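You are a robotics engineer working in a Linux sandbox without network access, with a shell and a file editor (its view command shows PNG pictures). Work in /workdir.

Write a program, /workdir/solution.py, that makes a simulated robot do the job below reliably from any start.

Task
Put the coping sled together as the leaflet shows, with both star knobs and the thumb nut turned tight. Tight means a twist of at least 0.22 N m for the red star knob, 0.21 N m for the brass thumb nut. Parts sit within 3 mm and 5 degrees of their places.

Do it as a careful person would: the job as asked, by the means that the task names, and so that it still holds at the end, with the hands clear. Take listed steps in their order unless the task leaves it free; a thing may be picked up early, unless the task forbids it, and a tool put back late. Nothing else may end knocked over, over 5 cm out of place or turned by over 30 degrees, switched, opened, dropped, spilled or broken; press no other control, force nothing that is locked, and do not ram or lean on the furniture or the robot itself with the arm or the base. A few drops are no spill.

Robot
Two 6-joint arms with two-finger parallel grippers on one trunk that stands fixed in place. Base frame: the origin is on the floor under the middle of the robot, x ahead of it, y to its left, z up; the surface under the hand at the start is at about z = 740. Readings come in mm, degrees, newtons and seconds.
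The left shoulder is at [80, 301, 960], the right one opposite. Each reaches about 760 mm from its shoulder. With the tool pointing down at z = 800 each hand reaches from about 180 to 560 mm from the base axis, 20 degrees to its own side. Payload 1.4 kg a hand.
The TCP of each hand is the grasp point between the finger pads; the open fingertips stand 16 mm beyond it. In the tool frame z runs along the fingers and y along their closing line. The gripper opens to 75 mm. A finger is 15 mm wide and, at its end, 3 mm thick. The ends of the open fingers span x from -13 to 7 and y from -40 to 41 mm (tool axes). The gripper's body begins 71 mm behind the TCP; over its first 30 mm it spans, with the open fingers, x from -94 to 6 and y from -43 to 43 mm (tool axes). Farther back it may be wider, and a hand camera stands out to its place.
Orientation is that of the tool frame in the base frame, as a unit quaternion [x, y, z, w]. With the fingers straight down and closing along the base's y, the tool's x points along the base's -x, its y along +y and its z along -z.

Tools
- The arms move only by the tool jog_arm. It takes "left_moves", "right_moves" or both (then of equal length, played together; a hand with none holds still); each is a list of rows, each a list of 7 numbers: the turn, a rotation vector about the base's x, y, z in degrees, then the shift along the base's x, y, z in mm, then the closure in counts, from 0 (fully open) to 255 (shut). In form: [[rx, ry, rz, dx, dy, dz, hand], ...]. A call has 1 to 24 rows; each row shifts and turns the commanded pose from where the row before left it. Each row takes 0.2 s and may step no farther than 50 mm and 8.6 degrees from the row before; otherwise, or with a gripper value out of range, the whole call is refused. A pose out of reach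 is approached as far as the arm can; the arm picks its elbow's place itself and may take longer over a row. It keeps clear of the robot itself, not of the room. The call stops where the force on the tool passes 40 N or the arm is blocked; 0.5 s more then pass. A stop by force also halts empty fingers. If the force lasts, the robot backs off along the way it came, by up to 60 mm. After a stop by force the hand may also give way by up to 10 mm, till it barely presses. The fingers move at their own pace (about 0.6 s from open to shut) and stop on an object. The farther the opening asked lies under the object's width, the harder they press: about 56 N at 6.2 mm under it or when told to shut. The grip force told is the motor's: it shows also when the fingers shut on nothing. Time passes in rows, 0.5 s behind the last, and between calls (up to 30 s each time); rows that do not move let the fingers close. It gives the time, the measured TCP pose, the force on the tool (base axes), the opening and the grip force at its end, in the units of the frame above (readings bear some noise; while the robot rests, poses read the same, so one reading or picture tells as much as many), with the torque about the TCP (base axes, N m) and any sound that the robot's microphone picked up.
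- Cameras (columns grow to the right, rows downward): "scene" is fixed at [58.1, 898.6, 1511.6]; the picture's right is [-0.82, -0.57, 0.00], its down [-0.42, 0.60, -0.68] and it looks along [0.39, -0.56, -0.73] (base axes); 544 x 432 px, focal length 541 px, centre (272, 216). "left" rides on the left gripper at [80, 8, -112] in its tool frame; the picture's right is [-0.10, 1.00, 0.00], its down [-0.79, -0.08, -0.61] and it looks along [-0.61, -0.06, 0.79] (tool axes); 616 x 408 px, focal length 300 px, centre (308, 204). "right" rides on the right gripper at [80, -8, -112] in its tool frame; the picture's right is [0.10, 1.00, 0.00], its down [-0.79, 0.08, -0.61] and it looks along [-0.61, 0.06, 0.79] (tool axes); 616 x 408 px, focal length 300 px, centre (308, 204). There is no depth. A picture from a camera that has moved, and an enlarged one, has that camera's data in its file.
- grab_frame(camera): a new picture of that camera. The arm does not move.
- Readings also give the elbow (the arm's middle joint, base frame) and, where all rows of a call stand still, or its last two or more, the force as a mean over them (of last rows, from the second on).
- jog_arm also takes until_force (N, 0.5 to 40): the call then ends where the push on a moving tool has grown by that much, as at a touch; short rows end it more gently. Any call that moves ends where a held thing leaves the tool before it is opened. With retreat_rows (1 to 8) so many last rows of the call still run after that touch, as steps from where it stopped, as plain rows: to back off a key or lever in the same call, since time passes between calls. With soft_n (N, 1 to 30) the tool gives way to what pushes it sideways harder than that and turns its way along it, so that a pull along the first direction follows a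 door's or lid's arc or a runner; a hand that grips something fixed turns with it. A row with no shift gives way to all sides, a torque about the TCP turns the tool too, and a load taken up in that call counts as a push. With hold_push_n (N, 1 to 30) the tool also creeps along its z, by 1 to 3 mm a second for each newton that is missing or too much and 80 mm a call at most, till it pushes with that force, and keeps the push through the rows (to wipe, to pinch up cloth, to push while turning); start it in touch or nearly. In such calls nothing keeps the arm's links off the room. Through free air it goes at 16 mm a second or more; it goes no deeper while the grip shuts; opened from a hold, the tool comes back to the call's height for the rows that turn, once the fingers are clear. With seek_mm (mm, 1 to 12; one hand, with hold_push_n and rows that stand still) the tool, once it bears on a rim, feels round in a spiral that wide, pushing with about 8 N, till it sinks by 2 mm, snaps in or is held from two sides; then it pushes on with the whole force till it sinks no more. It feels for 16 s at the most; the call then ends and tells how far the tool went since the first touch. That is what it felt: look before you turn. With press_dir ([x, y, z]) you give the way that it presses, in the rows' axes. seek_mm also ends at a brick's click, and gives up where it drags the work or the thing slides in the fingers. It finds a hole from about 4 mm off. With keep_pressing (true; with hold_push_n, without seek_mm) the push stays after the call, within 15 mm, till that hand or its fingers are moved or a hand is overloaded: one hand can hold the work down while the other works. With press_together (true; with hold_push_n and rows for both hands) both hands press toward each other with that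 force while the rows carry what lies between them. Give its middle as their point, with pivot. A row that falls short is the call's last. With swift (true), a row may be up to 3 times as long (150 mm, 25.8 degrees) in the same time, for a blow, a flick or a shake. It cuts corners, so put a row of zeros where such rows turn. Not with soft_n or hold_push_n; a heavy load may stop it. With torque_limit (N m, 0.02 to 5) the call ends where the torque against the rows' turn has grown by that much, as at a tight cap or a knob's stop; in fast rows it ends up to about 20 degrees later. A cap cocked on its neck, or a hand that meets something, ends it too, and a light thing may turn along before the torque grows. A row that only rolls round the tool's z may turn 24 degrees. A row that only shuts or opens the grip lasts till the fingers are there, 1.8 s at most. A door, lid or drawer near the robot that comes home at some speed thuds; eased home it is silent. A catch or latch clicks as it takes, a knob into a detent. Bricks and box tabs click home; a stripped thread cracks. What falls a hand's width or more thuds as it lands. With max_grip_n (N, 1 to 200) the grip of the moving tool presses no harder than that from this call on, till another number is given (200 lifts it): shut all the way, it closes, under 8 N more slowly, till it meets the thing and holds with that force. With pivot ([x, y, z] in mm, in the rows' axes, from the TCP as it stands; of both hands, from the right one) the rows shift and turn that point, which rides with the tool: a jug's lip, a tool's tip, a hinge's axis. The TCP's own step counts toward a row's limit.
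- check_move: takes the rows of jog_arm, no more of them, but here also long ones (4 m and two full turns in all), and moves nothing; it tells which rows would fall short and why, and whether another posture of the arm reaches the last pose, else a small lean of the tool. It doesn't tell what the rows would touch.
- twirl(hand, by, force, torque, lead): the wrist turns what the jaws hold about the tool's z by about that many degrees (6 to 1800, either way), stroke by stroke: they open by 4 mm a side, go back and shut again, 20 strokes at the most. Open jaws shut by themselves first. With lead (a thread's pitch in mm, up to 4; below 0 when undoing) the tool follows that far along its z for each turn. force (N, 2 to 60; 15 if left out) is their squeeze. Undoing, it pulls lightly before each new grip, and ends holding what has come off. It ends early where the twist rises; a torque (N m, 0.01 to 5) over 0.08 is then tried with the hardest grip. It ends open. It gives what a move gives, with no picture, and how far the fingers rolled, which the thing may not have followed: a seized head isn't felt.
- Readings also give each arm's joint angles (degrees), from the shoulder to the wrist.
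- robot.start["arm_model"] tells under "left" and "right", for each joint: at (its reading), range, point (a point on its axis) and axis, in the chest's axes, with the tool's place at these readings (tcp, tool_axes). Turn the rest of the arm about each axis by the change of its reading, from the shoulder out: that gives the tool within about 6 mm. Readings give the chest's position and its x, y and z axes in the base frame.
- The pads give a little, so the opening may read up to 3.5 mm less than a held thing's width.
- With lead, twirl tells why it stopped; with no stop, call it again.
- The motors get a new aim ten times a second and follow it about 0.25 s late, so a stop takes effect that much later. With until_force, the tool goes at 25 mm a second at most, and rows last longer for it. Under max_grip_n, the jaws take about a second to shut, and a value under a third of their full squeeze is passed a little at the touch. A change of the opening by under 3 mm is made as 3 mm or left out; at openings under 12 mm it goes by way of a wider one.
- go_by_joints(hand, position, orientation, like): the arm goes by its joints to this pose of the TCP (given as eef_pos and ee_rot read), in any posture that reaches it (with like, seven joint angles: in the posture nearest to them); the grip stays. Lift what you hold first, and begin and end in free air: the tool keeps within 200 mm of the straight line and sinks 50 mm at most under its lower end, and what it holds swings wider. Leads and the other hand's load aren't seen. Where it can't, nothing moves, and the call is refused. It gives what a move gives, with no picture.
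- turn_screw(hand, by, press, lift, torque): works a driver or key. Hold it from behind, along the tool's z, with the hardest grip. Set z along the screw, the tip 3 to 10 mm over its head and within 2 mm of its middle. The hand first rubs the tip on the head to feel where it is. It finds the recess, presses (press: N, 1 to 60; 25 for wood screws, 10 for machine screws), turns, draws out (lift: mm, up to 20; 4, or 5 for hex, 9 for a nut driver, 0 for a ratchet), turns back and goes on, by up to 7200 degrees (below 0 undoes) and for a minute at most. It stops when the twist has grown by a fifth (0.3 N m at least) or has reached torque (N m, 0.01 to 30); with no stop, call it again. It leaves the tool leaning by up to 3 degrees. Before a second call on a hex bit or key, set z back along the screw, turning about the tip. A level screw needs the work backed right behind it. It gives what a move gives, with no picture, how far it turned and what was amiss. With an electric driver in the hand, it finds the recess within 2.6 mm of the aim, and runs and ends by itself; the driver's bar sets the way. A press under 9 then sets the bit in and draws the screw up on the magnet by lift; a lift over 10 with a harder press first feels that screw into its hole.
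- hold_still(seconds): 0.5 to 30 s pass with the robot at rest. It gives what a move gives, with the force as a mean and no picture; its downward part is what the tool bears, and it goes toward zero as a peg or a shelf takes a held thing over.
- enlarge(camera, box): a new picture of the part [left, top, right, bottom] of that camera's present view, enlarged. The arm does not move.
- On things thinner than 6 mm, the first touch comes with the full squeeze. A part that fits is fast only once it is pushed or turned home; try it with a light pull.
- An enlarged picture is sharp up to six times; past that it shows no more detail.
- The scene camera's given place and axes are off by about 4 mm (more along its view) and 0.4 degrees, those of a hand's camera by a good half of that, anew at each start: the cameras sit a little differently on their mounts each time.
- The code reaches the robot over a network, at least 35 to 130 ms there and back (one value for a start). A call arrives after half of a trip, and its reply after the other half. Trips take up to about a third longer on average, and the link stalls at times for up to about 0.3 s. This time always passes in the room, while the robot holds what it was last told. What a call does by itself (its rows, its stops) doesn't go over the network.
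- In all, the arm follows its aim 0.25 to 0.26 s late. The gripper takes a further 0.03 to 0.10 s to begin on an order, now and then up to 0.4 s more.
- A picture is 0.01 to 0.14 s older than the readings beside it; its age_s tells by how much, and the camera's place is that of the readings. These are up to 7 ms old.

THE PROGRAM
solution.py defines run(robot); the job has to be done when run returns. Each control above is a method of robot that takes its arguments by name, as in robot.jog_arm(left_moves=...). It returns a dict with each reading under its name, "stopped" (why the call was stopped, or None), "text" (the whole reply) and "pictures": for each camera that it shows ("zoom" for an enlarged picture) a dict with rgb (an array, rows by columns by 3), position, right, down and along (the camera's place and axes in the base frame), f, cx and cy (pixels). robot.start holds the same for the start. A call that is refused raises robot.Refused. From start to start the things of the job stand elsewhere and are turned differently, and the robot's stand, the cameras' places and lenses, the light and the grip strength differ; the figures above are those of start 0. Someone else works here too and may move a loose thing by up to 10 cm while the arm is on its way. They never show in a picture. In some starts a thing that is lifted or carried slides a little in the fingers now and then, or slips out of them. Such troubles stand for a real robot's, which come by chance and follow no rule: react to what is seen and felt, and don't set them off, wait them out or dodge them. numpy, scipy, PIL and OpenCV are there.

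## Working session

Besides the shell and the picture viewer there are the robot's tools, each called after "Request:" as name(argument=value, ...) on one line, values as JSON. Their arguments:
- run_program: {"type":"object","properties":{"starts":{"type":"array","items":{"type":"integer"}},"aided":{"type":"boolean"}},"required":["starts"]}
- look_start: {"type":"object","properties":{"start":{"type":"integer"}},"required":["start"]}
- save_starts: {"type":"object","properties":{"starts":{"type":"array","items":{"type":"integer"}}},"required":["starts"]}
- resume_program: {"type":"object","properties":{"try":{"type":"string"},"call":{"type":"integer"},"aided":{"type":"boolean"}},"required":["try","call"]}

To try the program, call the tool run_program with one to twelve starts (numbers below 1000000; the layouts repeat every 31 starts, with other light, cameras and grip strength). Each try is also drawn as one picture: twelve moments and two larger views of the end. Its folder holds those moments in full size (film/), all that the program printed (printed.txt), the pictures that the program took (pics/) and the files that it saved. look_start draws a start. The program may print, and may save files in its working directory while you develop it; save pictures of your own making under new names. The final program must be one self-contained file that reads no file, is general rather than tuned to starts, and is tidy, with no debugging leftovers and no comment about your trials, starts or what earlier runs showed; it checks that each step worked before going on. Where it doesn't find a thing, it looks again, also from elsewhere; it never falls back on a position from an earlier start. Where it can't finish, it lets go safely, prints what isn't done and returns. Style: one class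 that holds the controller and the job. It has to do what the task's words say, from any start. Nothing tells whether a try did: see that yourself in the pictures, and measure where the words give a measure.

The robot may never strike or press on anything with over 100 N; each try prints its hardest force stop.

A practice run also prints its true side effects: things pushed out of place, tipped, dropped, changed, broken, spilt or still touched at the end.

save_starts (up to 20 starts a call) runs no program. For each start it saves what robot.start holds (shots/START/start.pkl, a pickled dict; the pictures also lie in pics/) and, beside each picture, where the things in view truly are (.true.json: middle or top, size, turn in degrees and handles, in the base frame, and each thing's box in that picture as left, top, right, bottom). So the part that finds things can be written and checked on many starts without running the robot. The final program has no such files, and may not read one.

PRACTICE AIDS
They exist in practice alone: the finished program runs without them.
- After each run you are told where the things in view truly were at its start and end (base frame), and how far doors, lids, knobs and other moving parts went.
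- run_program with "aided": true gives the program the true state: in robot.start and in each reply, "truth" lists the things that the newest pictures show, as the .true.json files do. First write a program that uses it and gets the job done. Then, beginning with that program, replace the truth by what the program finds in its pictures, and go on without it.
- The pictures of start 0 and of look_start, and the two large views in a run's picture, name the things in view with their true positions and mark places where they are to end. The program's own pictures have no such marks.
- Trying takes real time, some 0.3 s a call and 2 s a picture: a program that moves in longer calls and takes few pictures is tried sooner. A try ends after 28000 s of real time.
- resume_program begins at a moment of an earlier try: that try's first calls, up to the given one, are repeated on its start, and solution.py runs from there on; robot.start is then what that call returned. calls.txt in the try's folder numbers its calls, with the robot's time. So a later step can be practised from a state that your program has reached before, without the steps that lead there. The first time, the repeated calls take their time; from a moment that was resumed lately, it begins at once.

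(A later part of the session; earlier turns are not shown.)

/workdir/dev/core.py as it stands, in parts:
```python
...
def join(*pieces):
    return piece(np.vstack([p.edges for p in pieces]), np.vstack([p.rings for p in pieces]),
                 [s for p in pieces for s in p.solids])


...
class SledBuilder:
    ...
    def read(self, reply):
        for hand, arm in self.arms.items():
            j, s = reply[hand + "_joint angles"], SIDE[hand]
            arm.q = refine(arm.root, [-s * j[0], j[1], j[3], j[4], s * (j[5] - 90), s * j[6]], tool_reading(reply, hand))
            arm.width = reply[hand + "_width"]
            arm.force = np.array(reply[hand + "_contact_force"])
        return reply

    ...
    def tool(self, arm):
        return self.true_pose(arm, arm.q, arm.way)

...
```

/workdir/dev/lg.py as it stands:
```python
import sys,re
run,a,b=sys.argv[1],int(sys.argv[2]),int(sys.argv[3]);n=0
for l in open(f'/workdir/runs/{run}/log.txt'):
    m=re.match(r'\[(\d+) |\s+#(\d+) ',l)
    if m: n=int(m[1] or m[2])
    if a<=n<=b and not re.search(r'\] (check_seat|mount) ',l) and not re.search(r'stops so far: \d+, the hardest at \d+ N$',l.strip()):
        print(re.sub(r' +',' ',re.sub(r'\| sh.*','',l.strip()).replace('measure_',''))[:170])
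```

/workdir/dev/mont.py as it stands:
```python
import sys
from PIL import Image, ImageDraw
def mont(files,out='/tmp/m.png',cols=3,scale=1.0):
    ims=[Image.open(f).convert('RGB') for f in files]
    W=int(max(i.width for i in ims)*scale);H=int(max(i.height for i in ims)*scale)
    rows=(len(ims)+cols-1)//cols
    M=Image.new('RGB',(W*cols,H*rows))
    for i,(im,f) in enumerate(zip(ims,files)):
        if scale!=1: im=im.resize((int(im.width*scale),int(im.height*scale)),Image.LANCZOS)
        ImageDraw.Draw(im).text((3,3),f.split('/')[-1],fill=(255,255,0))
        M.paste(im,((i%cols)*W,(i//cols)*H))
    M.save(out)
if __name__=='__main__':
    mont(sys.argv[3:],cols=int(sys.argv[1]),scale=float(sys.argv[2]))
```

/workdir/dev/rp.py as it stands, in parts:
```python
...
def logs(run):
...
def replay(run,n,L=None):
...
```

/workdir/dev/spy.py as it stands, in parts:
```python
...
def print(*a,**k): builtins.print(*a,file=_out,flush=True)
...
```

```bash
cd /workdir && python3 dev/sm.py 043 | grep -E "^==|OUT|:F|search|NONE|put_by|review|screw|stopped" | cut -c1-260 | head -120
```

```text
== 043_start33 <36 look_round True [587.  45. 281.] > <36 plan_slide [  0. -80. 140.] 1 parts>
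36 43s guard l t15 c8.0 relay | L57:0.52/0.45 [-2.9, 0.6, 0.7] <57 plan_slide [  0. -80. 140.] 0 parts> <69 search_base True [511.5 182.1 -80. ]> <69 slide_base True [511.5 182.1 -80. ] wanted [507. 185.] -79> <69 plan_slide [0. 0. 0.] 0 parts>
69 108s guard l t15 c5.7 | H77:1.00/1.00 [0.2, -2.4, -0.2] a10 ~ ~ OUT124[-4.4, -0.8, -2.1] a2 in low 4.0 seat T -0.3 -0.2 2.1
437 514s knob l t25 c4.5 | a3 in left 15 462 252 3.8 h0 7.8 screw True 12 strokes 0 stops h 0.0   0.35/0.34 0.29/0.28 0.41/0.38 seat T 0.5 -0.1 -1.0
651 900s knob l t15 c2.2 | a3 in left 15 450 234 3.6 h0 8.3 screw True 12 strokes 0 stops h -1.1   0.26/0.28 0.32/0.31 0.40/0.39 seat T 0.5 -0.2 1.0
909 1327s nut r t35 c14.6 | take912:F
912 1342s nut r t35 c14.8 | H920:0.93/0.95 [0.8, -3.7, 0.8] a3 in {#938 jog_arm: right hand out of reach, approached as far as the arm can: row 1 (row 1: the} left 15 426 234 5.1 h0 7.6 screw True 12 strokes 0 stops h 1.6   0.29/0.27 0.38/0.36 0.42/0.40 seat T
== 043_start37 <36 look_round True [563. 115. 274.] > <36 plan_slide [  0. -80.  40.] 0 parts> <50 search_base True [480.6 154.7 -87.3]> <50 slide_base True [480.6 154.7 -87.3] wanted [483. 155.] -86> <50 plan_slide [0. 0. 0.] 0 parts>
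50 79s guard l t25 c22.0 relay | H59:0.85/0.60 [-0.0, 0.3, 2.0] {#60 jog_arm: stopped in row 6 (left hand): the held thing left the tool; the commanded pos} <64 search chip guard [631. 372. 743.]>
64 106s guard l t35 c25.2 relay | H72:1.00/0.99 [0.4, 2.5, 0.7] {#73 jog_arm: stopped in row 5 (left hand): the held thing left the tool; the commanded pos} <78 search chip guard [633. 370. 742.]>
258 301s spacer l t35 c8.0 | take260:F
403 468s knob l t15 c2.3 | a4 in left 15 456 246 3.8 h0 7.1 screw True 13 strokes 0 stops h -0.0   0.32/0.30 0.33/0.31 0.42/0.41 seat T -0.2 -0.3 0.1
611 836s knob l t15 c2.3 | a3 in left 15 444 228 3.6 h0 7.7 screw True 12 strokes 0 stops h 0.7   0.26/0.23 0.44/0.40 0.48/0.44 seat T -0.1 -0.1 0.1
790 1169s grip r t25 c6.6 | a6 ~ ~ OUT831[-5.1, -0.8, -8.5] a10 in low -0.7 seat T 0.3 -0.1 0.8
875 1247s nut r t35 c10.3 | a5 in left 15 432 216 4.6 h0 8.2 screw True 11 strokes 0 stops h 1.0   0.17/0.20 0.40/0.38 0.44/0.46 seat T -0.1 -0.4 -0.0 {mounted 12 {'t0': 3569, 'go_by_joints': 5, 'jog_arm': 2767, 'grab_frame': 203, 'enlarge': }
== 043_start40 <36 look_round True [559. 107. 275.] > <36 plan_slide [ -0. -80.  60.] 2 parts>
56 84s guard l t15 c9.3 relay | L78:0.62/0.38 [-0.3, 0.5, 0.8] <78 plan_slide [ -0. -80.  60.] 0 parts> <90 search_base True [480.3 165.6 -85.4]> <90 slide_base True [480.3 165.6 -85.4] wanted [479. 167.] -85> <90 plan_slide [0. 0. 0.] 0 parts>
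457 546s knob l t15 c2.3 | a3 in left 15 456 246 3.8 h0 7.7 screw True 13 strokes 1 stops h -0.5   0.25/0.25 0.45/0.44 0.42/0.42 seat T 0.1 -0.4 0.2
649 887s knob r t45 c21.2 relay | H657:0.81/0.89F [-1.6, 4.4, 2.2] take659:F
659 916s knob r t45 c24.6 relay | H667:0.91/0.95F [-9.8, 12.4, 2.9] take669:F
687 962s knob l t15 c2.7 | a4 in left 15 444 234 3.8 h0 8.3 screw True 13 strokes 1 stops h -0.7   0.31/0.28 0.35/0.32 0.43/0.39 seat T -0.1 -0.3 0.6
906 1337s grip r t70 c47.0 relay | H915:1.00/1.00F [-1.1, 1.4, 1.6] take917:F
917 1378s grip r t70 c44.1 relay | H924:0.99/0.98F [-4.2, 0.5, 1.7] take926:F
926 1411s grip r t70 c49.0 relay | H933:0.85/0.90F [-6.1, -2.2, 1.7] take935:F
935 1445s grip r t70 c49.9 relay | L939:0.14/0.09 [3.9, 4.8, -1.2] <939 search walnut grip False> take939:F
939 1469s NONE walnut grip | <980 look_round True [465. 129. -86.] >
1038 1637s nut r t25 c6.7 | a11 in left 15 426 228 5 h0 8.7 screw True 12 strokes 0 stops h 1.0   0.19/0.21 0.28/0.28 0.50/0.49 seat T -0.0 -0.5 0.8 {mounted 12 {'t0': 4300, 'go_by_joints': 11, 'jog_arm': 3327, 'grab_frame': 205, 'enlarge':}
== 043_start41 <36 look_round True [489. -36. 264.] > <36 plan_slide [-0.  0.  0.] 0 parts>
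448 542s knob l t15 c2.6 | a2 in left 15 432 234 4 h0 7.8 screw True 13 strokes 0 stops h 0.2   0.10/0.10 0.37/0.36 0.41/0.40 seat T 0.0 0.3 -0.1
629 880s knob r t15 c2.6 | a3 in {#656 jog_arm: right hand out of reach, approached as far as the arm can: row 1 (row 1: the} right 15 486 294 4.1 h0 7.8 screw True 13 strokes 1 stops h 0.3   0.35/0.33 0.37/0.37 0.45/0.43 seat T -0.0 -0.1 0.6
829 1241s grip r t15 c3.1 | a6 ~ OUT866[-3.3, -1.8, 1.3] a3 in low -0.1 seat T -0.1 -0.3 -0.0
890 1298s nut r t15 c3.2 | a4 in right 15 492 276 3.6 h0 7.7 screw True 11 strokes 0 stops h 1.0   0.04/0.08 0.32/0.33 0.49/0.47 seat T 0.2 -0.1 0.2 {mounted 12 {'t0': 3712, 'go_by_joints': 6, 'jog_arm': 2883, 'grab_frame': 201, 'enlarge': }
== 043_start44 <36 look_round True [510.  44. 272.] > <36 plan_slide [  0. -40.  20.] 1 parts>
36 42s guard l t15 c7.7 relay | <57 plan_slide [  0. -40.  20.] 0 parts> <70 search_base True [473.2  63.8 -90.3]> <70 slide_base True [473.2  63.8 -90.3] wanted [470.  64.] -88> <70 plan_slide [0. 0. 0.] 0 parts>
389 468s knob l t25 c6.3 | a3 in left 15 444 234 3.8 h0 7.8 screw True 12 strokes 0 stops h 0.2   0.31/0.31 0.33/0.33 0.44/0.41 seat T 0.1 -0.2 -0.4
571 807s knob r t35 c10.6 | a4 in left 15 432 222 4.8 h0 7.3 screw True 13 strokes 1 stops h 0.1   0.29/0.26 0.34/0.34 0.43/0.42 seat T 0.3 -0.0 0.2
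806 1208s nut r t25 c3.8 | a10 in right 15 498 288 3.8 h0 8.1 screw True 11 strokes 0 stops h 0.5   0.26/0.22 0.34/0.30 0.41/0.38 seat T -0.2 0.1 0.1 {mounted 12 {'t0': 3764, 'go_by_joints': 4, 'jog_arm': 3023, 'grab_frame': 197, 'enlarge': }
== 043_start63 <36 look_round True [433. 158. 327.] > <36 plan_slide [0. 0. 0.] 0 parts>
354 429s knob l t15 c3.6 | a3 in left 15 444 234 3.8 h0 7.6 screw True 13 strokes 0 stops h -0.1   0.28/0.26 0.29/0.27 0.38/0.36 seat T -0.1 -0.2 0.4
576 842s knob l t15 c2.3 | a3 in left 15 444 228 3.6 h0 7.9 screw True 12 strokes 0 stops h 0.8   0.32/0.30 0.34/0.32 0.44/0.41 seat T 0.0 0.3 0.0
755 1175s grip l t25 c4.9 | a4 in ~ ~ ~ ~ ~ ~ low False 2.4 a8 ~ in ~ ~ ~ ~ ~ ~ low False 44.5 a5 in ~ ~ ~ ~ ~ ~ low False 48.8 a4 in ~ ~ ~ ~ ~ ~ low False 55.2 a5 in ~ ~ ~ ~ low -0.5 <1015 review [ 0.22  0.32  0.   -0.19  0.18  1.2 ]> seat T -0.2 0.2 1.2
1015 1556s nut l t35 c8.4 | a3 in left 15 408 258 5.5 h0 9.0 screw True 15 strokes 0 stops h -0.0   0.25/0.24 0.34/0.33 0.39/0.38 seat T 0.2 0.1 0.7 {mounted 12 {'t0': 4622, 'go_by_joints': 1, 'jog_arm': 3822, 'grab_frame': 224, 'enlarge': }
== 043_start65 <36 look_round True [454.  29.  83.] > <36 plan_slide [0. 0. 0.] 0 parts>
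351 404s knob r t15 c2.5 | a6 in right 15 498 282 3.6 h0 7.0 screw True 12 strokes 0 stops h -0.4   0.35/0.34 0.37/0.37 0.47/0.47 seat T 0.1 0.1 -0.8
543 742s knob l t15 c2.8 | a7 in left 15 432 222 3.8 h0 7.6 screw True 13 strokes 4 stops h 0.3   0.31/0.31 0.35/0.34 0.39/0.39 seat T -0.1 -0.4 -0.3
807 1192s nut l t35 c7.9 | a3 ~ in left 15 444 228 3.6 h0 7.8 screw True 11 strokes 0 stops h -0.3   0.11/0.12 0.35/0.34 0.44/0.44 seat T 0.4 -0.2 -0.3 {mounted 12 {'t0': 3564, 'go_by_joints': 11, 'jog_arm': 2826, 'grab_frame': 190, 'enlarge':}
== 043_start66 <36 look_round True [507.  80. 251.] > <36 plan_slide [ 12. -60.   0.] 0 parts> <50 search_base True [445.6  81.6 -98.6]> <50 slide_base True [445.6  81.6 -98.6] wanted [447.  80.] -97> <50 plan_slide [-0.  0.  0.] 0 parts>
50 81s guard l t25 c4.7 | take52:F
383 449s knob l t25 c3.8 | a3 in left 15 456 240 3.6 h0 7.1 screw True 12 strokes 0 stops h 0.3   0.30/0.28 0.37/0.35 0.43/0.40 seat T -0.1 -0.5 -0.0
563 788s knob r t25 c7.3 | a4 in {#593 jog_arm: right hand out of reach, approached as far as the arm can: row 1 (row 1: the} left 15 438 228 4.8 h0 7.6 screw True 13 strokes 2 stops h 0.5   0.36/0.34 0.36/0.35 0.44/0.42 seat T 0.2 -0.1 0.1
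791 1182s nut r t15 c2.6 | a5 in {#823 jog_arm: right hand out of reach, approached as far as the arm can: row 1 (row 1: the} right 15 504 294 3.8 h0 7.4 screw True 11 strokes 0 stops h 0.5   0.24/0.25 0.25/0.27 0.17/0.18 seat T 0.1 -0.2 -0.1 {mounted 12 {'t0'
== 043_start70 <36 look_round True [488.  11. 263.] > <36 plan_slide [  0. -80.  40.] 0 parts> <49 search_base True [415.2  50.9 -97.3]> <49 slide_base True [415.2  50.9 -97.3] wanted [408.  51.] -97> <49 plan_slide [0. 0. 0.] 0 parts>
374 437s knob l t15 c3.1 | a5 in left 15 444 234 3.8 h0 7.7 screw True 13 strokes 1 stops h -0.9   0.33/0.29 0.34/0.32 0.38/0.38 seat T 0.1 -0.8 0.2
580 813s knob r t35 c7.6 | a4 ~ in right 15 516 300 3.6 h0 7.2 {#687 jog_arm: right hand out of reach, approached as far as the arm can: row 1 (row 1: the} {#780 jog_arm: right hand out of reach, approached as far as the arm can: row 1 (row 1: the} screw True 
846 1264s nut r t15 c2.6 | a4 in right 15 510 300 3.8 h0 8.0 screw True 11 strokes 0 stops h 1.7   0.32/0.30 0.37/0.35 0.44/0.43 seat T 0.4 0.6 -0.1 {mounted 12 {'t0': 3739, 'go_by_joints': 18, 'jog_arm': 2962, 'grab_frame': 201, 'enlarge':}
== 043_start73 <36 look_round True [503. 151. 272.] > <36 plan_slide [ 12. -40.   0.] 0 parts> <49 search_base True [470.6 154.4 -78.6]> <49 slide_base True [470.6 154.4 -78.6] wanted [463. 151.] -76> <49 plan_slide [-0.  0.  0.] 0 parts>
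416 505s knob l t15 c2.7 | a3 in left 15 456 246 3.8 h0 7.9 screw True 13 strokes 0 stops h -0.6   0.33/0.31 0.28/0.29 0.39/0.38 seat T 0.4 -0.4 0.2
620 880s knob l t25 c3.8 | a5 in left 15 444 228 3.6 h0 8.0 screw True 13 strokes 0 stops h -0.4   0.31/0.30 0.35/0.34 0.41/0.40 seat T 0.2 -0.4 0.4
858 1281s nut r t35 c11.5 | a4 in left 15 426 228 5 h0 8.2 screw True 12 strokes 0 stops h 0.6   0.03/0.04 0.46/0.42 0.44/0.42 seat T 0.4 -0.0 0.3 {mounted 12 {'t0': 3780, 'go_by_joints': 4, 'jog_arm': 3015, 'grab_frame': 190, 'enlarge': }
== 043_start74 <36 look_round True [441.  93.  99.] > <36 plan_slide [  0. -20.   0.] 0 parts> <50 search_base True [417.7  94.6  99. ]> <50 slide_base True [417.7  94.6  99. ] wanted [421.  93.] 99> <50 plan_slide [-0.  0.  0.] 0 parts>
402 442s knob r t15 c2.8 | a7 in right 15 504 294 3.8 h0 6.8 screw True 13 strokes 6 stops h -1.0   0.29/0.28 0.37/0.37 0.40/0.40 seat T -0.5 0.1 -0.8
628 820s knob r t25 c8.7 | a8 in left 15 432 222 4.8 h0 7.3 screw True 13 strokes 2 stops h 0.6   0.23/0.24 0.32/0.32 0.42/0.41 seat T -0.5 -0.7 -0.7
899 1283s nut l t15 c2.3 | a9 in left 15 444 234 3.8 h0 7.7 screw True 11 strokes 0 stops h -0.2   0.14/0.13 0.42/0.39 0.39/0.36 seat T -0.2 0.8 0.1 {mounted 12 {'t0': 3672, 'go_by_joints': 20, 'jog_arm': 2879, 'grab_frame': 199, 'enlarge':}
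== 043_start76 <36 look_round True [535. 158. 270.] > <36 plan_slide [  0. -40.  60.] 0 parts> <49 search_base True [498.4 211.9 -90.3]> <49 slide_base True [498.4 211.9 -90.3] wanted [495. 218.] -90> <49 plan_slide [0. 0. 0.] 0 parts>
345 380s knob l t15 c2.2 | a5 in left 15 468 258 3.8 h0 7.8 screw True 13 strokes 0 stops h -0.6   0.33/0.33 0.37/0.37 0.44/0.44 seat T 0.0 -0.8 0.5
568 776s knob l t15 c2.1 | a5 in left 15 456 246 3.8 h0 8.5 screw True 13 strokes 0 stops h -1.1   0.38/0.37 0.33/0.33 0.48/0.46 seat T -0.9 -0.0 1.0
834 1222s nut l t25 c3.9 | a3 in left 15 444 234 3.8 h0 8.6 screw True 11 strokes 0 stops h 0.9   0.35/0.36 0.37/0.38 0.46/0.46 seat T 0.4 0.3 1.0 {mounted 12 {'t0': 3682, 'go_by_joints': 3, 'jog_arm': 2924, 'grab_frame': 192, 'enlarge': }
```

```bash
cd /workdir && cat dev/trace.py | head -120; cat dev/sm.py
```

```text
import time,os
def _wrap(name,fmt):
    f=getattr(SledBuilder,name)
    def g(S,*a,**k):
        t=time.process_time();r=f(S,*a,**k)
        try: m=fmt(S,r,*a,**k)
        except Exception as e: m='fmt error %r'%e
        if m is not None: print('[%d %.0fs] %s %s'%(S.robot.n,S.robot.clock,name,m))
        return r
    setattr(SledBuilder,name,g)
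LASTFIT=[None]
_fit=fit
def fit(shape,colour,views,prior,spread,blockers=(),reach=6.0,start=None,riders=()):
    r=_fit(shape,colour,views,prior,spread,blockers,reach,start,riders);r.d=to_vector(inv(prior)@r.pose);LASTFIT[0]=r
    if DRAW and shape is BASE: paint(views[-1],shape,r.pose,blockers,'base',riders)
    return r
_fp=fit_part
def fit_part(kind,view,prior,spread,blockers,reach):
    global DRAW
    d=DRAW;DRAW=0;r=_fp(kind,view,prior,spread,blockers,reach);DRAW=d;r.d=to_vector(inv(prior)@r.pose);LASTFIT[0]=r
    if spread[2,2]!=64: paint(view,kind.shape,r.pose,blockers,kind.name.split()[-1])
    return r
DRAW=1
_look=SledBuilder.look
def look(S,*a,**k):
    v=_look(S,*a,**k);v.n=S.robot.n;return v
SledBuilder.look=look
def _f():
    r=LASTFIT[0];return 'sh %.2f/%.2f n %d d %s'%(r.share,r.ends,r.count,r.d.round(1))
LOG=[]
def look(S,arm,*a,**k):
    v=_look(S,arm,*a,**k);v.n=S.robot.n
    LOG.append(dict(n=v.n,h=arm.name,q=v.q.copy(),way=v.way.copy(),width=v.opening,state=S.state.copy(),cov=S.covariance.astype(np.float32),mount=arm.mount,wood=arm.wood,base=S.base,table=S.table,
        fix={k:f[0] for k,f in S.fixtures.items()},parts=[dict(pose=p.pose,mounted=p.mounted,seat=p.seat,in_camera=p.in_camera,held=p is arm.held,rest=getattr(p,'rest',None)) for p in S.parts],
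        pic=dict(f=v.f,centre=v.centre,pose=v.pose)))
    with open('views.pkl','ab') as f: pickle.dump(LOG.pop(),f)
    return v
SledBuilder.look=look

def paint(v,shape,pose,blockers,tag,riders=()):
    im=v.raw.astype(np.uint8).copy()
    for sh,po,me in [(shape,pose,0)]+[(p.kind.shape,pose@p.seat,p) for p in riders if p.kind.span]:
        P,N,G=contour(sh,po,list(blockers)+[b for p in riders if p is not me for b in moved(p.kind.shape.solids,pose@p.seat)])
        for u,g in zip(project(v,apply(po,P)),G):
            if abs(u).max()<1e4: cv2.circle(im,(int((u[0]-.5)*16),int((u[1]-.5)*16)),16,[(0,255,0),(0,255,255),(255,255,0),(255,0,255),(0,0,255)][g],-1,cv2.LINE_AA,4)
    cv2.imwrite('f%04d_%s.jpg'%(v.n,tag),im[...,::-1])
_wrap('measure_loose',lambda S,r,*a:_f())
_wrap('measure_held',lambda S,r,arm,*a,**k:'%s w %.1f %s'%(r,arm.width,_f()))
_wrap('misfit',lambda S,r,arm,goal:'z%.0f %s | %s'%(goal[2,3],None if r[1] is None else r[1].round(1),_f()))
_wrap('lower',lambda S,r,arm,s:'%s %.1f'%(r,S.height_over(arm,s)))
_wrap('enter',lambda S,r,*a:r)
_wrap('wiggle',lambda S,r,*a:'')
_wrap('aim',lambda S,r,*a:r)
_wrap('check_seat',lambda S,r,*a:'%s %s'%(r,_f()))
_wrap('inspect',lambda S,r,*a:'%s %s'%(None if r is None else r.round(1),_f()))
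_wrap('plan_strokes',lambda S,r,*a:r and (r.arm.name,r.tilt,r.start,r.end,round(r.cost,1)))
_tw=[]
def _t(S,r,way):
    a=way.arm;_tw.append('%.2f/%.2f'%(r,-.14*(a.command-a.q-a.friction[:,0]+a.friction[:,1])[5]))
_wrap('twist',_t)
def _st(S,r,way,h,y,p):
    m='%s h %.1f from %.0f to %.0f w %.1f: %s'%(r,h,y,S.hand_yaw(way),way.arm.width,' '.join(_tw));_tw.clear();return m
_wrap('stroke',_st)
_wrap('screw_down',lambda S,r,*a:r)
_wrap('take',lambda S,r,*a:r)
_wrap('thread_on',lambda S,r,*a:r)
_mount=SledBuilder.mount
def mount(S,kind,seat):
    save_ck(S,kind.name.split()[-1]);r=_mount(S,kind,seat);print('[%d %.0fs] mount %s %s'%(S.robot.n,S.robot.clock,kind.name,r));return r
SledBuilder.mount=mount
def _w(w): return '%s %s t%d%s c%.1f%s'%(w.part.kind.name.split()[-1],w.hand[0],w.tilt,'k%d'%w.skew if w.skew else '',w.cost,'' if w.seated else ' relay')
_carry=SledBuilder.carry
def carry(S,way,*a):
    print('[%d %.0fs] choose %s'%(S.robot.n,S.robot.clock,_w(way)))
    print('True [',way.part.pose[:3,3].round(),round(yaw_of(way.part.pose)),'h',way.heading,'to',way.target[:3,3].round(),round(yaw_of(way.target)))
    return _carry(S,way,*a)
SledBuilder.carry=carry
_wrap('choose',lambda S,r,k,s:None if r else 'NONE '+k.name)
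_wrap('search',lambda S,r,p:'%s %s'%(p.kind.name,r and p.pose[:3,3].round()))
_wrap('search_base',lambda S,r:'%s %s'%(r,S.state[:3].round(1)))
_wrap('review',lambda S,r,*a:str(r))
_wrap('put_by',lambda S,r,*a:'')
_wrap('set_down',lambda S,r,*a:None if r else 'False')
_wrap('slide_base',lambda S,r,g:'%s %s wanted %s %.0f'%(r,S.state[:3].round(1),g[:2,3].round(),yaw_of(g)))
def _ps(S,r):
    save_ck(S,'slide');return '%s %d parts'%(gap(S.base_pose(),r.goal)[2:5].round(),len(r.parts))
_wrap('plan_slide',_ps)
_wrap('look_round',lambda S,r,*a:'%s %s %s'%(r,S.state[:3].round(),' '.join(p.kind.name for p in S.parts if p.pose is None)))
_wrap('route',lambda S,r,*a:None if r else 'None')
import sys,re,glob
V=len(sys.argv)>2
for d in sorted(glob.glob('/workdir/runs/%s*'%sys.argv[1])):
    print('==',d.split('/')[-1],end='');k=0;last='';L=open(d+'/log.txt').read().split('\n');ns=0;stops=0;tw=''
    OLD=0
    def vec(r): return [float(x) for x in re.search(r'\[(.*?)\]',r)[1].split()]
    for l in L:
        m=re.match(r'\[(\d+) (\d+)s\] (\w+) ?(.*)',l)
        if not m:
            if 'torque grew' in l: stops+=1
            elif l and not re.match(r'True \[|.* done |.*hardest at \d+ N$',l): print(' {%s}'%l.strip()[:90],end='')
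            continue
        n,t,w,r=m.groups();sh=re.search(r'sh ([\d.]+)/([\d.]+)',r)
        if w=='plan':
            if OLD: print('\n%s %ss %s'%(n,t,re.sub(r"np\.\w+|array|[()',]",'',r)[:34]),end=' |')
            continue
        if w=='choose': print('\n%s %ss %s'%(n,t,r),end=' |')
        elif w=='misfit':
            k+=1;last=r.split('|')[0]
            if sh and float(sh[1])<.7: print(' B%s:%s'%(n,sh[1]),end='')
        elif w in('measure_loose','measure_held'):
            dd=vec(r[r.index(' d ['):])
            if float(sh[1])<.8 or float(sh[2])<.7 or 'False' in r or (w=='measure_held' and max(map(abs,dd[3:]))>2): print(' %s%s:%s/%s%s'%(w[8].upper(),n,sh[1],sh[2],'F'*('False' in r)),dd[3:],end='')
        elif w=='aim': print(' a%d'%k,end='');k=0
        elif w=='enter': print(' in%s'%vec(last)[3:] if r=='True' and V else ' in' if r=='True' else ' OUT%s%s'%(n,vec(last)[3:] if '[' in last else ''),end='');k=0
        elif w=='wiggle': print(' ~',end='')
        elif w=='lower': print(' low',r.replace('True ',''),end='')
        elif w=='inspect':
            ins=r
            if r.startswith('None'): print(' I%s:%s'%(n,r),end='')
        elif w=='stroke':
            ns+=1;tw=r
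            if ns==1: print(' h0',r.split()[2],end='')
        elif w=='screw_down': print(' screw',r,ns,'strokes',stops,'stops',tw[tw.find('h '):tw.find('from')],tw[-30:],end='');ns=stops=0
        elif w=='check_seat': print(' seat',r[0],*(vec(ins)[3:] if ins[0]=='[' else ''),end='');k=0
        elif w in('take','thread_on','mount'):
            if 'False' in r: print(' %s%s:F'%(w,n),end='')
        elif w=='plan_strokes': print(' '+re.sub(r"np\.\w+|[()',]|\.0",'',r),end='')
        else: print(' <%s %s %s>'%(n,w,r[:100]),end='')
    print()
```

```bash
cd /workdir && python3 dev/lg.py 043_start66 930 990 | cut -c1-330; echo; python3 dev/lg.py 043_start37 50 110 | cut -c1-250
```

```text
[941 1464s] stroke False h 1.1 from 504 to 293 w 27.4: -0.11/-0.11 -0.14/-0.13 -0.16/-0.16 -0.13/-0.13 -0.14/-0.16 -0.12/-0.14 -0.17/-0.18 -0.15/-0.16 -0.10/-0.12 -0.17/-
[944 1464s] inspect [-0.2 0.1 0. -0.2 0.4 0.5] sh 0.97/0.95 n 58 d [-0.2 0.1 0. -0.2 0.4 -0.6]
[976 1523s] stroke False h 0.5 from 504 to 295 w 27.4: -0.14/-0.13 -0.16/-0.15 -0.11/-0.12 -0.03/-0.05 0.12/0.10 0.19/0.16 0.35/0.32 0.29/0.24 0.33/0.29 0.14/0.08 0.13/0.
[980 1525s] inspect [ 0.2 0.4 0. 0.6 -0.6 0.1] sh 1.00/1.00 n 60 d [ 0.2 0.4 0. 0.6 -0.6 -0.4]
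[982 1527s] screw_down True
[984 1527s] inspect [-0.1 0. -0. 0.1 -0.2 -0.1] sh 0.97/0.96 n 58 d [-0.1 0. -0. 0.1 -0.2 -0.1]
mounted 12 {'t0': 3589, 'go_by_joints': 9, 'jog_arm': 2856, 'grab_frame': 191, 'enlarge': 226} cpu 160

[50 79s] search_base True [480.6 154.7 -87.3]
[50 79s] slide_base True [480.6 154.7 -87.3] wanted [483. 155.] -86
[50 79s] plan_slide [0. 0. 0.] 0 parts
[50 79s] choose guard l t25 c22.0 relay
True [ [617. 376. 742.] -118 h 180 to [490. 520. 740.] -90
[53 92s] loose sh 1.00/0.98 n 151 d [0.3 0.4 0. 1.6 0. 1.3]
[55 95s] loose sh 1.00/1.00 n 130 d [ 0.2 0.2 0.2 1.5 -1.3 1.7]
[59 98s] held True w 5.2 sh 0.85/0.60 n 100 d [ 0.1 1.9 -0.3 -0. 0.3 2. ]
#60 jog_arm: stopped in row 6 (left hand): the held thing left the tool; the commanded pose is now the measured one
[64 106s] search chip guard [631. 372. 743.]
[64 106s] choose guard l t35 c25.2 relay
True [ [631. 372. 743.] -116 h 180 to [490. 520. 740.] -90
[67 115s] loose sh 1.00/1.00 n 161 d [ 0.1 0.3 -0.1 2.2 -0.7 1.2]
[69 118s] loose sh 1.00/1.00 n 139 d [ 0. 0.4 0.2 1.4 -0.3 1.8]
[72 121s] held True w 5.2 sh 1.00/0.99 n 113 d [0.5 0.3 0.1 0.4 2.5 0.7]
#73 jog_arm: stopped in row 5 (left hand): the held thing left the tool; the commanded pose is now the measured one
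[78 129s] search chip guard [633. 370. 742.]
[78 129s] choose guard l t35 c25.0 relay
True [ [633. 370. 742.] -119 h 180 to [490. 520. 740.] -90
[81 138s] loose sh 1.00/1.00 n 163 d [ 0.2 0.3 -0.1 1.6 -0.3 1.2]
[83 142s] loose sh 1.00/1.00 n 138 d [ 0. 0.4 0.2 1.9 -0.9 1.7]
[86 145s] held True w 5.2 sh 1.00/0.99 n 123 d [ 0. -0. -0. 0.1 0. 0.1]
[91 147s] held True w 5.2 sh 0.99/0.99 n 243 d [-0.1 -0.1 0. 0.3 -0. 0.3]
[91 147s] take True
[93 150s] held True w 5.2 sh 1.00/1.00 n 123 d [-0. -0. 0. -0. -0. -0.]
[98 155s] loose sh 1.00/1.00 n 133 d [0.2 0. 0.1 0.9 0.7 2.1]
[98 155s] choose guard l t15k30 c12.0
True [ [492. 523. 742.] -90 h 0 to [541. 157. 752.] -87
[102 164s] loose sh 1.00/1.00 n 137 d [ 0. 0.5 0. -1.3 -0.5 1.5]
[104 167s] loose sh 0.93/0.98 n 119 d [ 0.1 0.3 -0.1 -1.8 -1.5 0.8]
[107 170s] held True w 5.4 sh 1.00/0.99 n 66 d [ 0.2 0.5 -0.6 -1.4 1.2 0.6]
```

```bash
cd /workdir && python3 dev/lg.py 043_start63 755 1016 | cut -c1-170 | grep -v wiggle | head -90
```

```text
[755 1175s] inspect [ 0.3 0. -21.8 0. 0.3 0. ] sh 0.98/0.98 n 82 d [ 0.3 0.1 2.2 -0.1 0.3 0. ]
[755 1175s] choose grip l t25 c4.9
True [ [ 302. -204. 742.] 0 h 285 to [504. 78. 752.] 43
[758 1181s] loose sh 1.00/1.00 n 128 d [ 0.4 0.2 0. -0.3 0.9 1.4]
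[760 1184s] loose sh 0.99/0.99 n 138 d [ 0.4 0.2 -0. -2.2 -0.3 1.7]
[763 1187s] held True w 30.0 sh 0.97/0.96 n 103 d [ 0.4 0.7 0. 1.6 1.2 -0.3]
[765 1189s] held True w 30.0 sh 0.99/0.99 n 105 d [ 0.3 0.1 0. 0. -0.1 -0.2]
[765 1189s] take True
[767 1193s] held True w 30.0 sh 0.97/0.96 n 102 d [ 0.2 0.1 0. 0. -0.1 -0.1]
[769 1193s] misfit z95 [-0.9 -1.6 -0. 4.8 -4.7 -5.3] 
[772 1196s] misfit z94 [-0.3 -0.7 -0. 2.9 -0.4 -0.7] 
[775 1198s] misfit z94 [-0.5 -0.2 0. 1.3 -0.3 -2. ] 
[778 1199s] misfit z94 [-0.4 0.2 0. -1.1 1. -4.6] 
[778 1199s] aim 0.5428837887146505
[782 1203s] misfit z95 [-0.3 0.4 0. -0.1 0.4 5.7] 
[782 1203s] enter True
[809 1260s] lower False 2.4
[817 1271s] held True w 30.0 sh 0.98/0.97 n 104 d [ 0.1 0. 0. -0. 0. -0. ]
[819 1271s] misfit z94 [-2.6 -3. 0. 6.1 -3.8 -5.5] 
[822 1273s] misfit z94 [-0.9 -0.6 0. 2.1 -0.4 -0.9] 
[825 1275s] misfit z94 [-0.7 0.1 0. -2.5 2. -4.8] 
[828 1277s] misfit z94 [-1.1 -0.5 0. 2.4 -0.6 -0.6] 
[831 1279s] misfit z94 [ -0.7 0.9 -0. -8.2 4.7 -10.3] 
[834 1281s] misfit z94 [-1.4 -0.2 0. 1.2 -0.8 -1.5] 
[837 1282s] misfit z94 [-0.9 0.4 0. -3.4 2.3 -5.8] 
[840 1284s] misfit z94 [-1.2 0.2 0. -1.1 0.7 -4. ] 
[840 1284s] aim 0.47478919766218397
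[844 1288s] misfit z95 [-1. 0.6 0. -2.6 1.9 1.8] 
[847 1292s] misfit z95 [-1.2 0.8 0. -2. 0.9 3.7] 
[847 1292s] enter True
[872 1346s] lower False 44.5
[876 1351s] held True w 30.0 sh 0.98/0.97 n 106 d [ 0.1 0. 0. 0. 0. -0. ]
[878 1351s] misfit z94 [-2.7 -1.9 -0. 3.3 -2.8 -2.9] 
[881 1354s] misfit z94 [-1.4 -0. -0. -0.5 0.4 0.8] 
[884 1355s] misfit z94 [-1.2 -0.3 -0. -0.4 -0.1 -0.5] 
[887 1357s] misfit z94 [-1.1 -0.4 -0. 0. 0.3 -1.2] 
[890 1359s] misfit z94 [-1. -0.2 -0. -0.4 0.6 -2.4] 
[890 1359s] aim 0.28357458916840694
[894 1362s] misfit z95 [-0.8 0.3 0. -2.2 1.8 2.6] 
[894 1362s] enter True
[920 1419s] lower False 48.8
[925 1425s] held True w 30.0 sh 0.97/0.95 n 106 d [ 0.4 0.2 0. -0.4 1. 0.2]
[927 1425s] misfit z94 [-0.7 -0.4 -0. 5.5 1.4 -4. ] 
[930 1427s] misfit z94 [-1. 1.6 -0. -4. 2.4 -5.7] 
[933 1429s] misfit z94 [-0.8 -0.2 0. -2.1 0.4 -4.8] 
[936 1431s] misfit z94 [-0.5 -0.6 0. -0.9 1.2 -4.8] 
[936 1431s] aim 0.5602016510834891
[940 1435s] misfit z95 [-0.3 -0.5 -0. -0.9 1.4 4.8] 
[940 1435s] enter True
[964 1489s] lower False 55.2
[968 1494s] held True w 30.0 sh 0.96/0.96 n 105 d [ 0.5 0.1 -0. -0. 0.6 0.3]
[970 1494s] misfit z94 [-0.9 0.5 0. 5.3 4.6 -6.5] 
[973 1496s] misfit z94 [-1.9 1.1 0. -2.7 0.7 -6.2] 
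[976 1498s] misfit z94 [-1.8 0.6 0. -1.4 1.6 -5.7] 
[979 1500s] misfit z94 [-2. 0.4 0. -1.9 0.1 -4.9] 
[982 1502s] misfit z94 [-1.8 -0.2 0. -0.3 1. -4.7] 
[982 1502s] aim 0.547824462169399
[986 1505s] misfit z95 [-1.7 -0.2 0. -0.5 1.3 4.6] 
[986 1505s] enter True
[1007 1547s] lower True -0.5
[1007 1547s] thread_on True
[1011 1551s] inspect [ 0.3 0.4 0. -0.3 0.7 -3.5] sh 0.79/0.88 n 48 d [ 0.3 0.4 0. -0.3 0.7 -3.5]
[1015 1556s] inspect [ 0.2 0.3 0. -0.2 0.2 1.2] sh 0.01/0.01 n 1 d [ 0. -0.1 0. -0.1 -0.1 1.7]
[1015 1556s] review [ 0.22 0.32 0. -0.19 0.18 1.2 ]
[1015 1556s] choose nut l t35 c8.4
True [ [522. -85. 741.] 0 h 330 to [509. 76. 822.] -1
```

```bash
cd /workdir && sed -n '58,62p;72,75p' runs/043_start37/calls.txt | cut -c1-300; cat dev/spy.py; cat dev/rp.py | head -40; grep -h "left the tool" runs/*/log.txt | wc -l; grep -l "left the tool" runs/*/log.txt
```

```text
58 98.0 s enlarge
59 98.1 s enlarge
60 101.1 s jog_arm
61 101.9 s go_by_joints
62 102.9 s jog_arm
72 120.7 s enlarge
73 122.8 s jog_arm
74 123.5 s go_by_joints
75 124.5 s jog_arm
import pickle,re,time as _time
TIMES={'t0':_time.time()}
np.set_printoptions(precision=2,suppress=True,linewidth=200)
class Spy:
    def __init__(s,r): s.r=r;s.start=r.start;s.Refused=r.Refused;s.last=None;s.n=0;s.T={};s.clock=0;s.note(r.start)
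    def note(s,r):
        for t in r.get('truth') or []: s.T[(t['name'],tuple(t['centre']))]=t
    def __getattr__(s,n):
        f=getattr(s.r,n)
        def g(**k):
            t0=_time.time();s.last=f(**k);TIMES[n]=TIMES.get(n,0)+_time.time()-t0;s.n+=1;s.note(s.last);s.clock=s.last.get('clock',s.clock)
            if n not in('grab_frame','enlarge'):
                t=' / '.join(l for l in s.last['text'].split('\n') if l.strip() and not re.match(r'(left_|right_|chest|clock|truth|left joints|right joints)',l))
                if t: print('   #%d %s: %s'%(s.n,n,t[:300]))
            return s.last
        return g
import builtins,sys
_out=open('log.txt','w')
def print(*a,**k): builtins.print(*a,file=_out,flush=True)
def say(*a): builtins.print(*a);print(*a)
from vv import *
def logs(run):
    f=open(f'/workdir/runs/{run}/views.pkl','rb');L=[]
    while 1:
        try: L.append(pickle.load(f))
        except EOFError: break
    P=[p for p in sorted(glob.glob(f'/workdir/runs/{run}/pics/*.png'),key=lambda p:int(p.split('/')[-1].split('_')[0])) if '/000_' not in p]
    C=[int(l.split()[0]) for l in open(f'/workdir/runs/{run}/calls.txt') if l.split()[-1] in('grab_frame','enlarge')]
    F=dict(zip(C[::-1],P[::-1]))
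    for e in L: e['file']=F.get(e['n'])
    return {e['n']:e for e in L}
def replay(run,n,L=None):
    e=(L or logs(run))[n];s=int(run.split('start')[1].split('_')[0])
    S=SledBuilder(Record(start=pickle.load(open('/workdir/shots/0/start.pkl','rb'))));a=S.arms[e['h']]
    S.state,S.covariance,S.base,S.table=e['state'],e['cov'].astype(float),e['base'],e['table'];a.mount,a.wood,a.q,a.way,a.width=e['mount'],e['wood'],e['q'],e['way'],e['width']
    S.fixtures={k:(p,{'leaflet':LEAFLET_SKIN,'board':BOARD_SKIN,'trunk':TRUNK_SKIN}[k]) for k,p in e['fix'].items()}
    for p,d in zip(S.parts,e['parts']):
        p.__dict__.update(d)
        if d['held']: a.held=p
    raw=np.array(Image.open(e['file']).convert('RGB'),np.float32)
    v=Record(raw=raw,size=np.array(raw.shape[1::-1]),arm=a,q=e['q'],way=e['way'],opening=e['width'],**e['pic'])
    return S,S.develop(v)
2
runs/043_start37/log.txt
```

```bash
cd /workdir && cat > /tmp/a.py <<'E'
from rp import *
L=logs('043_start37')
for n in (59,63,64,72,77,78,86,88):
    if n in L:
        S,v=replay('043_start37',n,L);print(n,S.tool(v.arm)[:3,3].round(1),v.q.round(0),L[n]['file'].split('/')[-1])
E
dev/py /tmp/a.py; grep -n "hardest\|left the tool" runs/043_start37/log.txt | head; cat runs/043_start37/printed.txt | head; python3 dev/mont.py 3 0.6 runs/043_start37/f0055*.jpg runs/043_start37/f0059*.jpg runs/043_start37/f0072*.jpg runs/043_start37/f0086*.jpg
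```

```text
59 [624.3 352.8 778.8] [ 4. 73. 35. 56. 18. 61.] 071_zoom.png
64 [555.2 380.6 881.2] [11. 44. 66. 48. -6. -5.] 077_left.png
72 [633.9 349.4 781.3] [ 0. 70. 41. 48. 29. 64.] 086_zoom.png
78 [559.9 375.  884.5] [10. 45. 63. 49. -6. -4.] 093_left.png
86 [633.7 347.  780.2] [ 1. 68. 47. 44. 28. 61.] 102_zoom.png
88 [630.6 346.7 830. ] [ 1. 65. 41. 53. 28. 61.] 105_zoom.png
11:   #60 jog_arm: stopped in row 6 (left hand): the held thing left the tool; the commanded pose is now the measured one
18:   #73 jog_arm: stopped in row 5 (left hand): the held thing left the tool; the commanded pose is now the measured one
mounted 12 {'t0': 3569, 'go_by_joints': 5, 'jog_arm': 2767, 'grab_frame': 203, 'enlarge': 266} cpu 178
```

```bash
cd /workdir && cat > /tmp/a.py <<'E'
import glob,re,numpy as np
for d in sorted(glob.glob('/workdir/runs/043*')):
    L=open(d+'/log.txt').read().split('\n');st=[]
    for l in L:
        if '] stroke ' in l: st.append(l)
        if '] screw_down' in l:
            T=[[float(x.split('/')[0]) for x in s.split(': ')[1].split()] for s in st]
            hs=[float(s.split()[5]) for s in st]
            free=np.concatenate(T[:-2])
            print(d[-7:],'free %.2f+-%.2f'%(np.median(free),free.std()),'prev h%.1f'%hs[-2],'n%d %.2f max %.2f'%(len(T[-2]),np.median(T[-2]),max(T[-2])),'| h%.1f'%hs[-1],' '.join('%d'%round(100*x) for x in T[-1]))
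            st=[]
E
python3 /tmp/a.py
```

```text
start33 free 0.12+-0.05 prev h0.5 n18 0.13 max 0.22 | h0.0 10 12 11 12 9 12 12 13 15 15 28 23 35 29 41
start33 free 0.08+-0.03 prev h-0.6 n12 0.08 max 0.14 | h-1.1 10 11 17 9 16 19 21 26 32 40
start33 free 0.01+-0.03 prev h2.3 n6 -0.01 max 0.01 | h1.6 7 8 18 16 10 21 29 38 42
start37 free 0.07+-0.04 prev h0.5 n12 0.10 max 0.14 | h-0.0 18 8 13 32 33 42
start37 free 0.05+-0.04 prev h1.3 n10 0.04 max 0.10 | h0.7 12 5 12 8 6 0 4 2 6 8 12 17 26 27 36 26 44 48
start37 free 0.01+-0.03 prev h1.8 n9 -0.01 max 0.05 | h1.0 1 31 32 29 30 15 17 40 44
start40 free 0.06+-0.03 prev h0.2 n12 0.05 max 0.08 | h-0.5 6 28 25 45 42
start40 free 0.10+-0.05 prev h-0.1 n15 0.13 max 0.18 | h-0.7 18 9 25 26 31 35 43
start40 free 0.07+-0.04 prev h1.7 n8 0.04 max 0.20 | h1.0 13 28 36 31 22 19 28 50
start41 free 0.07+-0.03 prev h0.7 n12 0.06 max 0.09 | h0.2 5 18 6 10 37 41
start41 free 0.09+-0.05 prev h0.8 n12 0.11 max 0.15 | h0.3 18 8 25 13 23 18 27 26 35 37 45
start41 free 0.02+-0.04 prev h1.7 n9 0.03 max 0.07 | h1.0 4 32 49
start44 free 0.06+-0.04 prev h0.8 n12 0.09 max 0.15 | h0.2 4 14 9 7 6 7 8 9 14 9 20 22 31 33 44
start44 free 0.04+-0.04 prev h1.0 n14 0.08 max 0.30 | h0.1 29 34 43
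start44 free 0.13+-0.04 prev h1.3 n25 0.16 max 0.19 | h0.5 16 11 10 11 13 26 34 41
start63 free 0.11+-0.03 prev h0.6 n27 0.14 max 0.31 | h-0.1 28 29 38
start63 free 0.09+-0.04 prev h1.3 n10 0.08 max 0.12 | h0.8 10 7 8 4 5 6 6 11 9 17 9 21 17 33 32 34 44
start63 free 0.07+-0.04 prev h0.5 n12 0.08 max 0.19 | h-0.0 15 14 9 10 8 7 20 19 25 34 39
start65 free 0.02+-0.04 prev h0.4 n15 0.02 max 0.09 | h-0.4 4 3 8 22 21 31 35 37 47
start65 free 0.05+-0.04 prev h0.9 n12 0.04 max 0.09 | h0.3 -2 22 20 31 35 39
start65 free 0.06+-0.03 prev h0.4 n15 0.08 max 0.14 | h-0.3 11 35 44
start66 free 0.07+-0.04 prev h1.0 n12 0.11 max 0.14 | h0.3 5 7 14 6 10 8 9 14 22 24 26 30 37 43
start66 free 0.02+-0.05 prev h1.0 n12 0.04 max 0.09 | h0.5 17 11 23 22 36 36 44
start66 free -0.13+-0.03 prev h1.1 n13 -0.14 max -0.10 | h0.5 -14 -16 -11 -3 12 19 35 29 33 14 13 28 37 30 19 10 4 20 33 32 26 19 11 -1 17 19 24 25 17
start70 free 0.08+-0.03 prev h-0.1 n15 0.08 max 0.34 | h-0.9 33 34 38
start70 free 0.05+-0.17 prev h0.7 n15 -0.13 max 0.01 | h0.1 -11 7 11 16 27 33 38 44
start70 free 0.03+-0.04 prev h2.4 n6 0.04 max 0.09 | h1.7 2 11 18 32 37 44
start73 free 0.10+-0.04 prev h0.1 n21 0.15 max 0.19 | h-0.6 16 33 28 39
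start73 free 0.08+-0.03 prev h0.1 n12 0.08 max 0.20 | h-0.4 18 18 31 35 41
start73 free 0.05+-0.03 prev h1.1 n14 0.06 max 0.28 | h0.6 29 13 3 46 44
start74 free 0.06+-0.03 prev h-0.4 n14 0.11 max 0.20 | h-1.0 11 29 37 40
start74 free 0.02+-0.12 prev h1.2 n11 0.01 max 0.09 | h0.6 2 17 21 27 23 32 42
start74 free 0.05+-0.03 prev h1.2 n13 0.09 max 0.10 | h-0.2 5 6 8 5 14 42 39
start76 free 0.11+-0.03 prev h0.5 n12 0.08 max 0.20 | h-0.6 18 18 25 30 33 37 44
start76 free 0.06+-0.04 prev h-0.5 n14 0.06 max 0.17 | h-1.1 16 9 20 20 19 38 33 48
start76 free 0.03+-0.04 prev h1.8 n9 0.00 max 0.11 | h0.9 1 -1 -5 9 35 37 46
```

```bash
cd /workdir && grep -h -B1 -A3 "out of reach" runs/043_start{66,70,41,33}/log.txt | cut -c1-330; grep -h "stroke " runs/043_start70/log.txt | sed -n 14,27p | cut -c1-150
```

```text
[592 822s] thread_on True
   #593 jog_arm: right hand out of reach, approached as far as the arm can: row 1 (row 1: the arm can't take that pose from this posture; short by 0.0 mm and 3.0 degrees)
[596 826s] plan_strokes ('left', 15, 438.0, 228.0, 4.8)
[600 837s] inspect [-0.2 -0.3 -1.6  0.1 -0.1  7.6] sh 0.98/0.99 n 93 d [-0.2 -0.4 22.4  0.1 -0.1  0.6]
[606 854s] stroke False h 7.6 from 411 to 229 w 36.4: -0.02/-0.04 0.11/0.10 0.08/0.09 0.21/0.19
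--
[822 1213s] thread_on True
   #823 jog_arm: right hand out of reach, approached as far as the arm can: row 1 (row 1: the arm can't take that pose from this posture; short by 0.0 mm and 3.0 degrees)
[826 1218s] plan_strokes ('right', 15, 504.0, 294.0, 3.8)
[829 1221s] inspect [-0.   0.4 -0.   0.   0.4  7.4] sh 0.93/0.92 n 64 d [-0.   0.4 -0.   0.   0.4  0.4]
[835 1240s] stroke False h 7.4 from 504 to 294 w 27.4: -0.14/-0.17 -0.16/-0.15 -0.11/-0.05 -0.09/-0.08
--
[686 999s] stroke False h 4.8 from 480 to 301 w 36.5: -0.01/-0.01 0.07/0.07 0.24/0.19 0.26/0.20 0.21/0.15 0.26/0.18 0.15/0.10 0.20/0.14 0.16/0.11 0.24/0.18 0.28/0.20
   #687 jog_arm: right hand out of reach, approached as far as the arm can: row 1 (row 1: the arm can't take that pose from this posture; short by 0.0 mm and 3.0 degrees)
[691 1003s] inspect [ 0.   0.5  3.1  0.6 -0.4  4.4] sh 0.91/0.85 n 93 d [ 0.   0.2 27.1  0.7 -0.4 -0.7]
[698 1023s] stroke False h 4.4 from 480 to 300 w 36.0: -0.14/-0.16 -0.12/-0.09 -0.08/-0.07 -0.09/-0.09
[701 1024s] inspect [-0.1  0.  39.2  0.5 -0.5  3.5] sh 0.96/0.97 n 92 d [ 0.   0.  -8.8  0.6 -0.  -0.6]
--
[779 1182s] stroke False h 0.7 from 515 to 300 w 36.2: -0.22/-0.19 -0.17/-0.15 -0.16/-0.14 -0.18/-0.17 -0.13/-0.13 -0.14/-0.13 -0.16/-0.16 -0.12/-0.12 -0.11/-0.10 -0.14/-0.12 -0.09/-0.07 -0.09/-0.08 -0.05/-0.04 0.01/0.01 -0.07/-0.03
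   #780 jog_arm: right hand out of reach, approached as far as the arm can: row 1 (row 1: the arm can't take that pose from this posture; short by 0.0 mm and 3.0 degrees)
[784 1186s] inspect [ 0.1  0.4  2.7  0.6 -0.5  0.1] sh 0.97/0.98 n 83 d [-0.   0.5 26.6  0.6 -0.4 -0.8]
[795 1210s] stroke True h 0.1 from 516 to 450 w 36.5: -0.11/-0.09 0.07/0.09 0.11/0.12 0.16/0.16 0.27/0.27 0.33/0.33 0.38/0.39 0.44/0.43
[799 1213s] screw_down True
--
[127 160s] thread_on True
   #128 jog_arm: right hand out of reach, approached as far as the arm can: row 1 (row 1: the arm can't take that pose from this posture; short by 0.0 mm and 4.0 degrees)
[133 165s] inspect [-0.  -0.1  0.1  0.7  1.3  1.6] sh 1.00/0.80 n 93 d [-0.  -0.1  0.1  0.7  1.3  1.6]
[133 165s] check_seat True sh 1.00/0.80 n 93 d [-0.  -0.1  0.1  0.7  1.3  1.6]
[133 165s] mount chip guard True
--
[655 910s] thread_on True
   #656 jog_arm: right hand out of reach, approached as far as the arm can: row 1 (row 1: the arm can't take that pose from this posture; short by 0.0 mm and 3.0 degrees)
[659 915s] plan_strokes ('right', 15, 486.0, 294.0, 4.1)
[662 918s] inspect [-0.4  0.4  1.7  0.1 -0.1  7.8] sh 0.98/0.95 n 99 d [-0.5  0.4 25.6  0.1 -0.1  0.8]
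[668 934s] stroke False h 7.8 from 458 to 294 w 36.3: 0.03/0.00 0.04/0.04 0.02/0.03 -0.03/-0.01
--
[937 1369s] thread_on True
   #938 jog_arm: right hand out of reach, approached as far as the arm can: row 1 (row 1: the arm can't take that pose from this posture; short by 0.0 mm and 4.0 degrees)
[941 1374s] plan_strokes ('left', 15, 426.0, 234.0, 5.1)
[945 1384s] inspect [-0.   0.3 -0.   0.4  0.5  7.6] sh 0.91/0.94 n 62 d [-0.   0.3 -0.   0.4  0.5  0.6]
[951 1402s] stroke False h 7.6 from 426 to 235 w 27.2: 0.02/-0.02 0.01/0.02 -0.02/0.03 0.09/0.10
[623 877s] stroke False h 7.2 from 483 to 301 w 36.0: 0.00/-0.00 0.05/0.06 0.13/0.11 0.23/0.16
[641 911s] stroke False h 6.9 from 482 to 301 w 36.2: 0.03/0.03 0.05/0.06 0.26/0.21 0.22/0.18 0.26/0.19 0.21/0.15 0.26/0.19 0.20/0.13 0.20/0.14 0.23/0
[651 934s] stroke False h 6.2 from 516 to 301 w 36.5: -0.02/-0.03 0.06/0.06 0.13/0.12 0.22/0.16
[669 967s] stroke False h 5.8 from 481 to 301 w 36.5: 0.07/0.06 0.10/0.10 0.30/0.23 0.25/0.18 0.30/0.22 0.28/0.21 0.17/0.12 0.22/0.17 0.22/0.15 0.25/0
[686 999s] stroke False h 4.8 from 480 to 301 w 36.5: -0.01/-0.01 0.07/0.07 0.24/0.19 0.26/0.20 0.21/0.15 0.26/0.18 0.15/0.10 0.20/0.14 0.16/0.11 0.24
[698 1023s] stroke False h 4.4 from 480 to 300 w 36.0: -0.14/-0.16 -0.12/-0.09 -0.08/-0.07 -0.09/-0.09
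[708 1046s] stroke False h 3.5 from 480 to 299 w 36.0: -0.15/-0.16 -0.16/-0.13 -0.06/-0.05 -0.10/-0.10
[722 1074s] stroke False h 3.1 from 515 to 299 w 36.2: -0.19/-0.18 -0.10/-0.08 -0.16/-0.15 -0.10/-0.08 -0.10/-0.07 -0.12/-0.12
[735 1103s] stroke False h 2.3 from 515 to 300 w 36.2: -0.20/-0.17 -0.18/-0.16 -0.12/-0.11 -0.11/-0.08 -0.10/-0.09 -0.12/-0.12 -0.10/-0.10
[758 1144s] stroke False h 1.6 from 515 to 299 w 36.2: -0.17/-0.16 -0.15/-0.15 -0.13/-0.12 -0.14/-0.13 -0.13/-0.13 -0.13/-0.12 -0.16/-0.14 -0.13/-0.12
[779 1182s] stroke False h 0.7 from 515 to 300 w 36.2: -0.22/-0.19 -0.17/-0.15 -0.16/-0.14 -0.18/-0.17 -0.13/-0.13 -0.14/-0.13 -0.16/-0.16 -0.12/-0.12
[795 1210s] stroke True h 0.1 from 516 to 450 w 36.5: -0.11/-0.09 0.07/0.09 0.11/0.12 0.16/0.16 0.27/0.27 0.33/0.33 0.38/0.39 0.44/0.43
[885 1317s] stroke False h 8.0 from 510 to 300 w 27.3: -0.03/-0.03 -0.00/-0.00 0.01/0.03 0.03/0.05
[895 1339s] stroke False h 8.1 from 510 to 300 w 27.3: -0.02/-0.02 -0.02/-0.02 0.01/0.03 0.04/0.06
```

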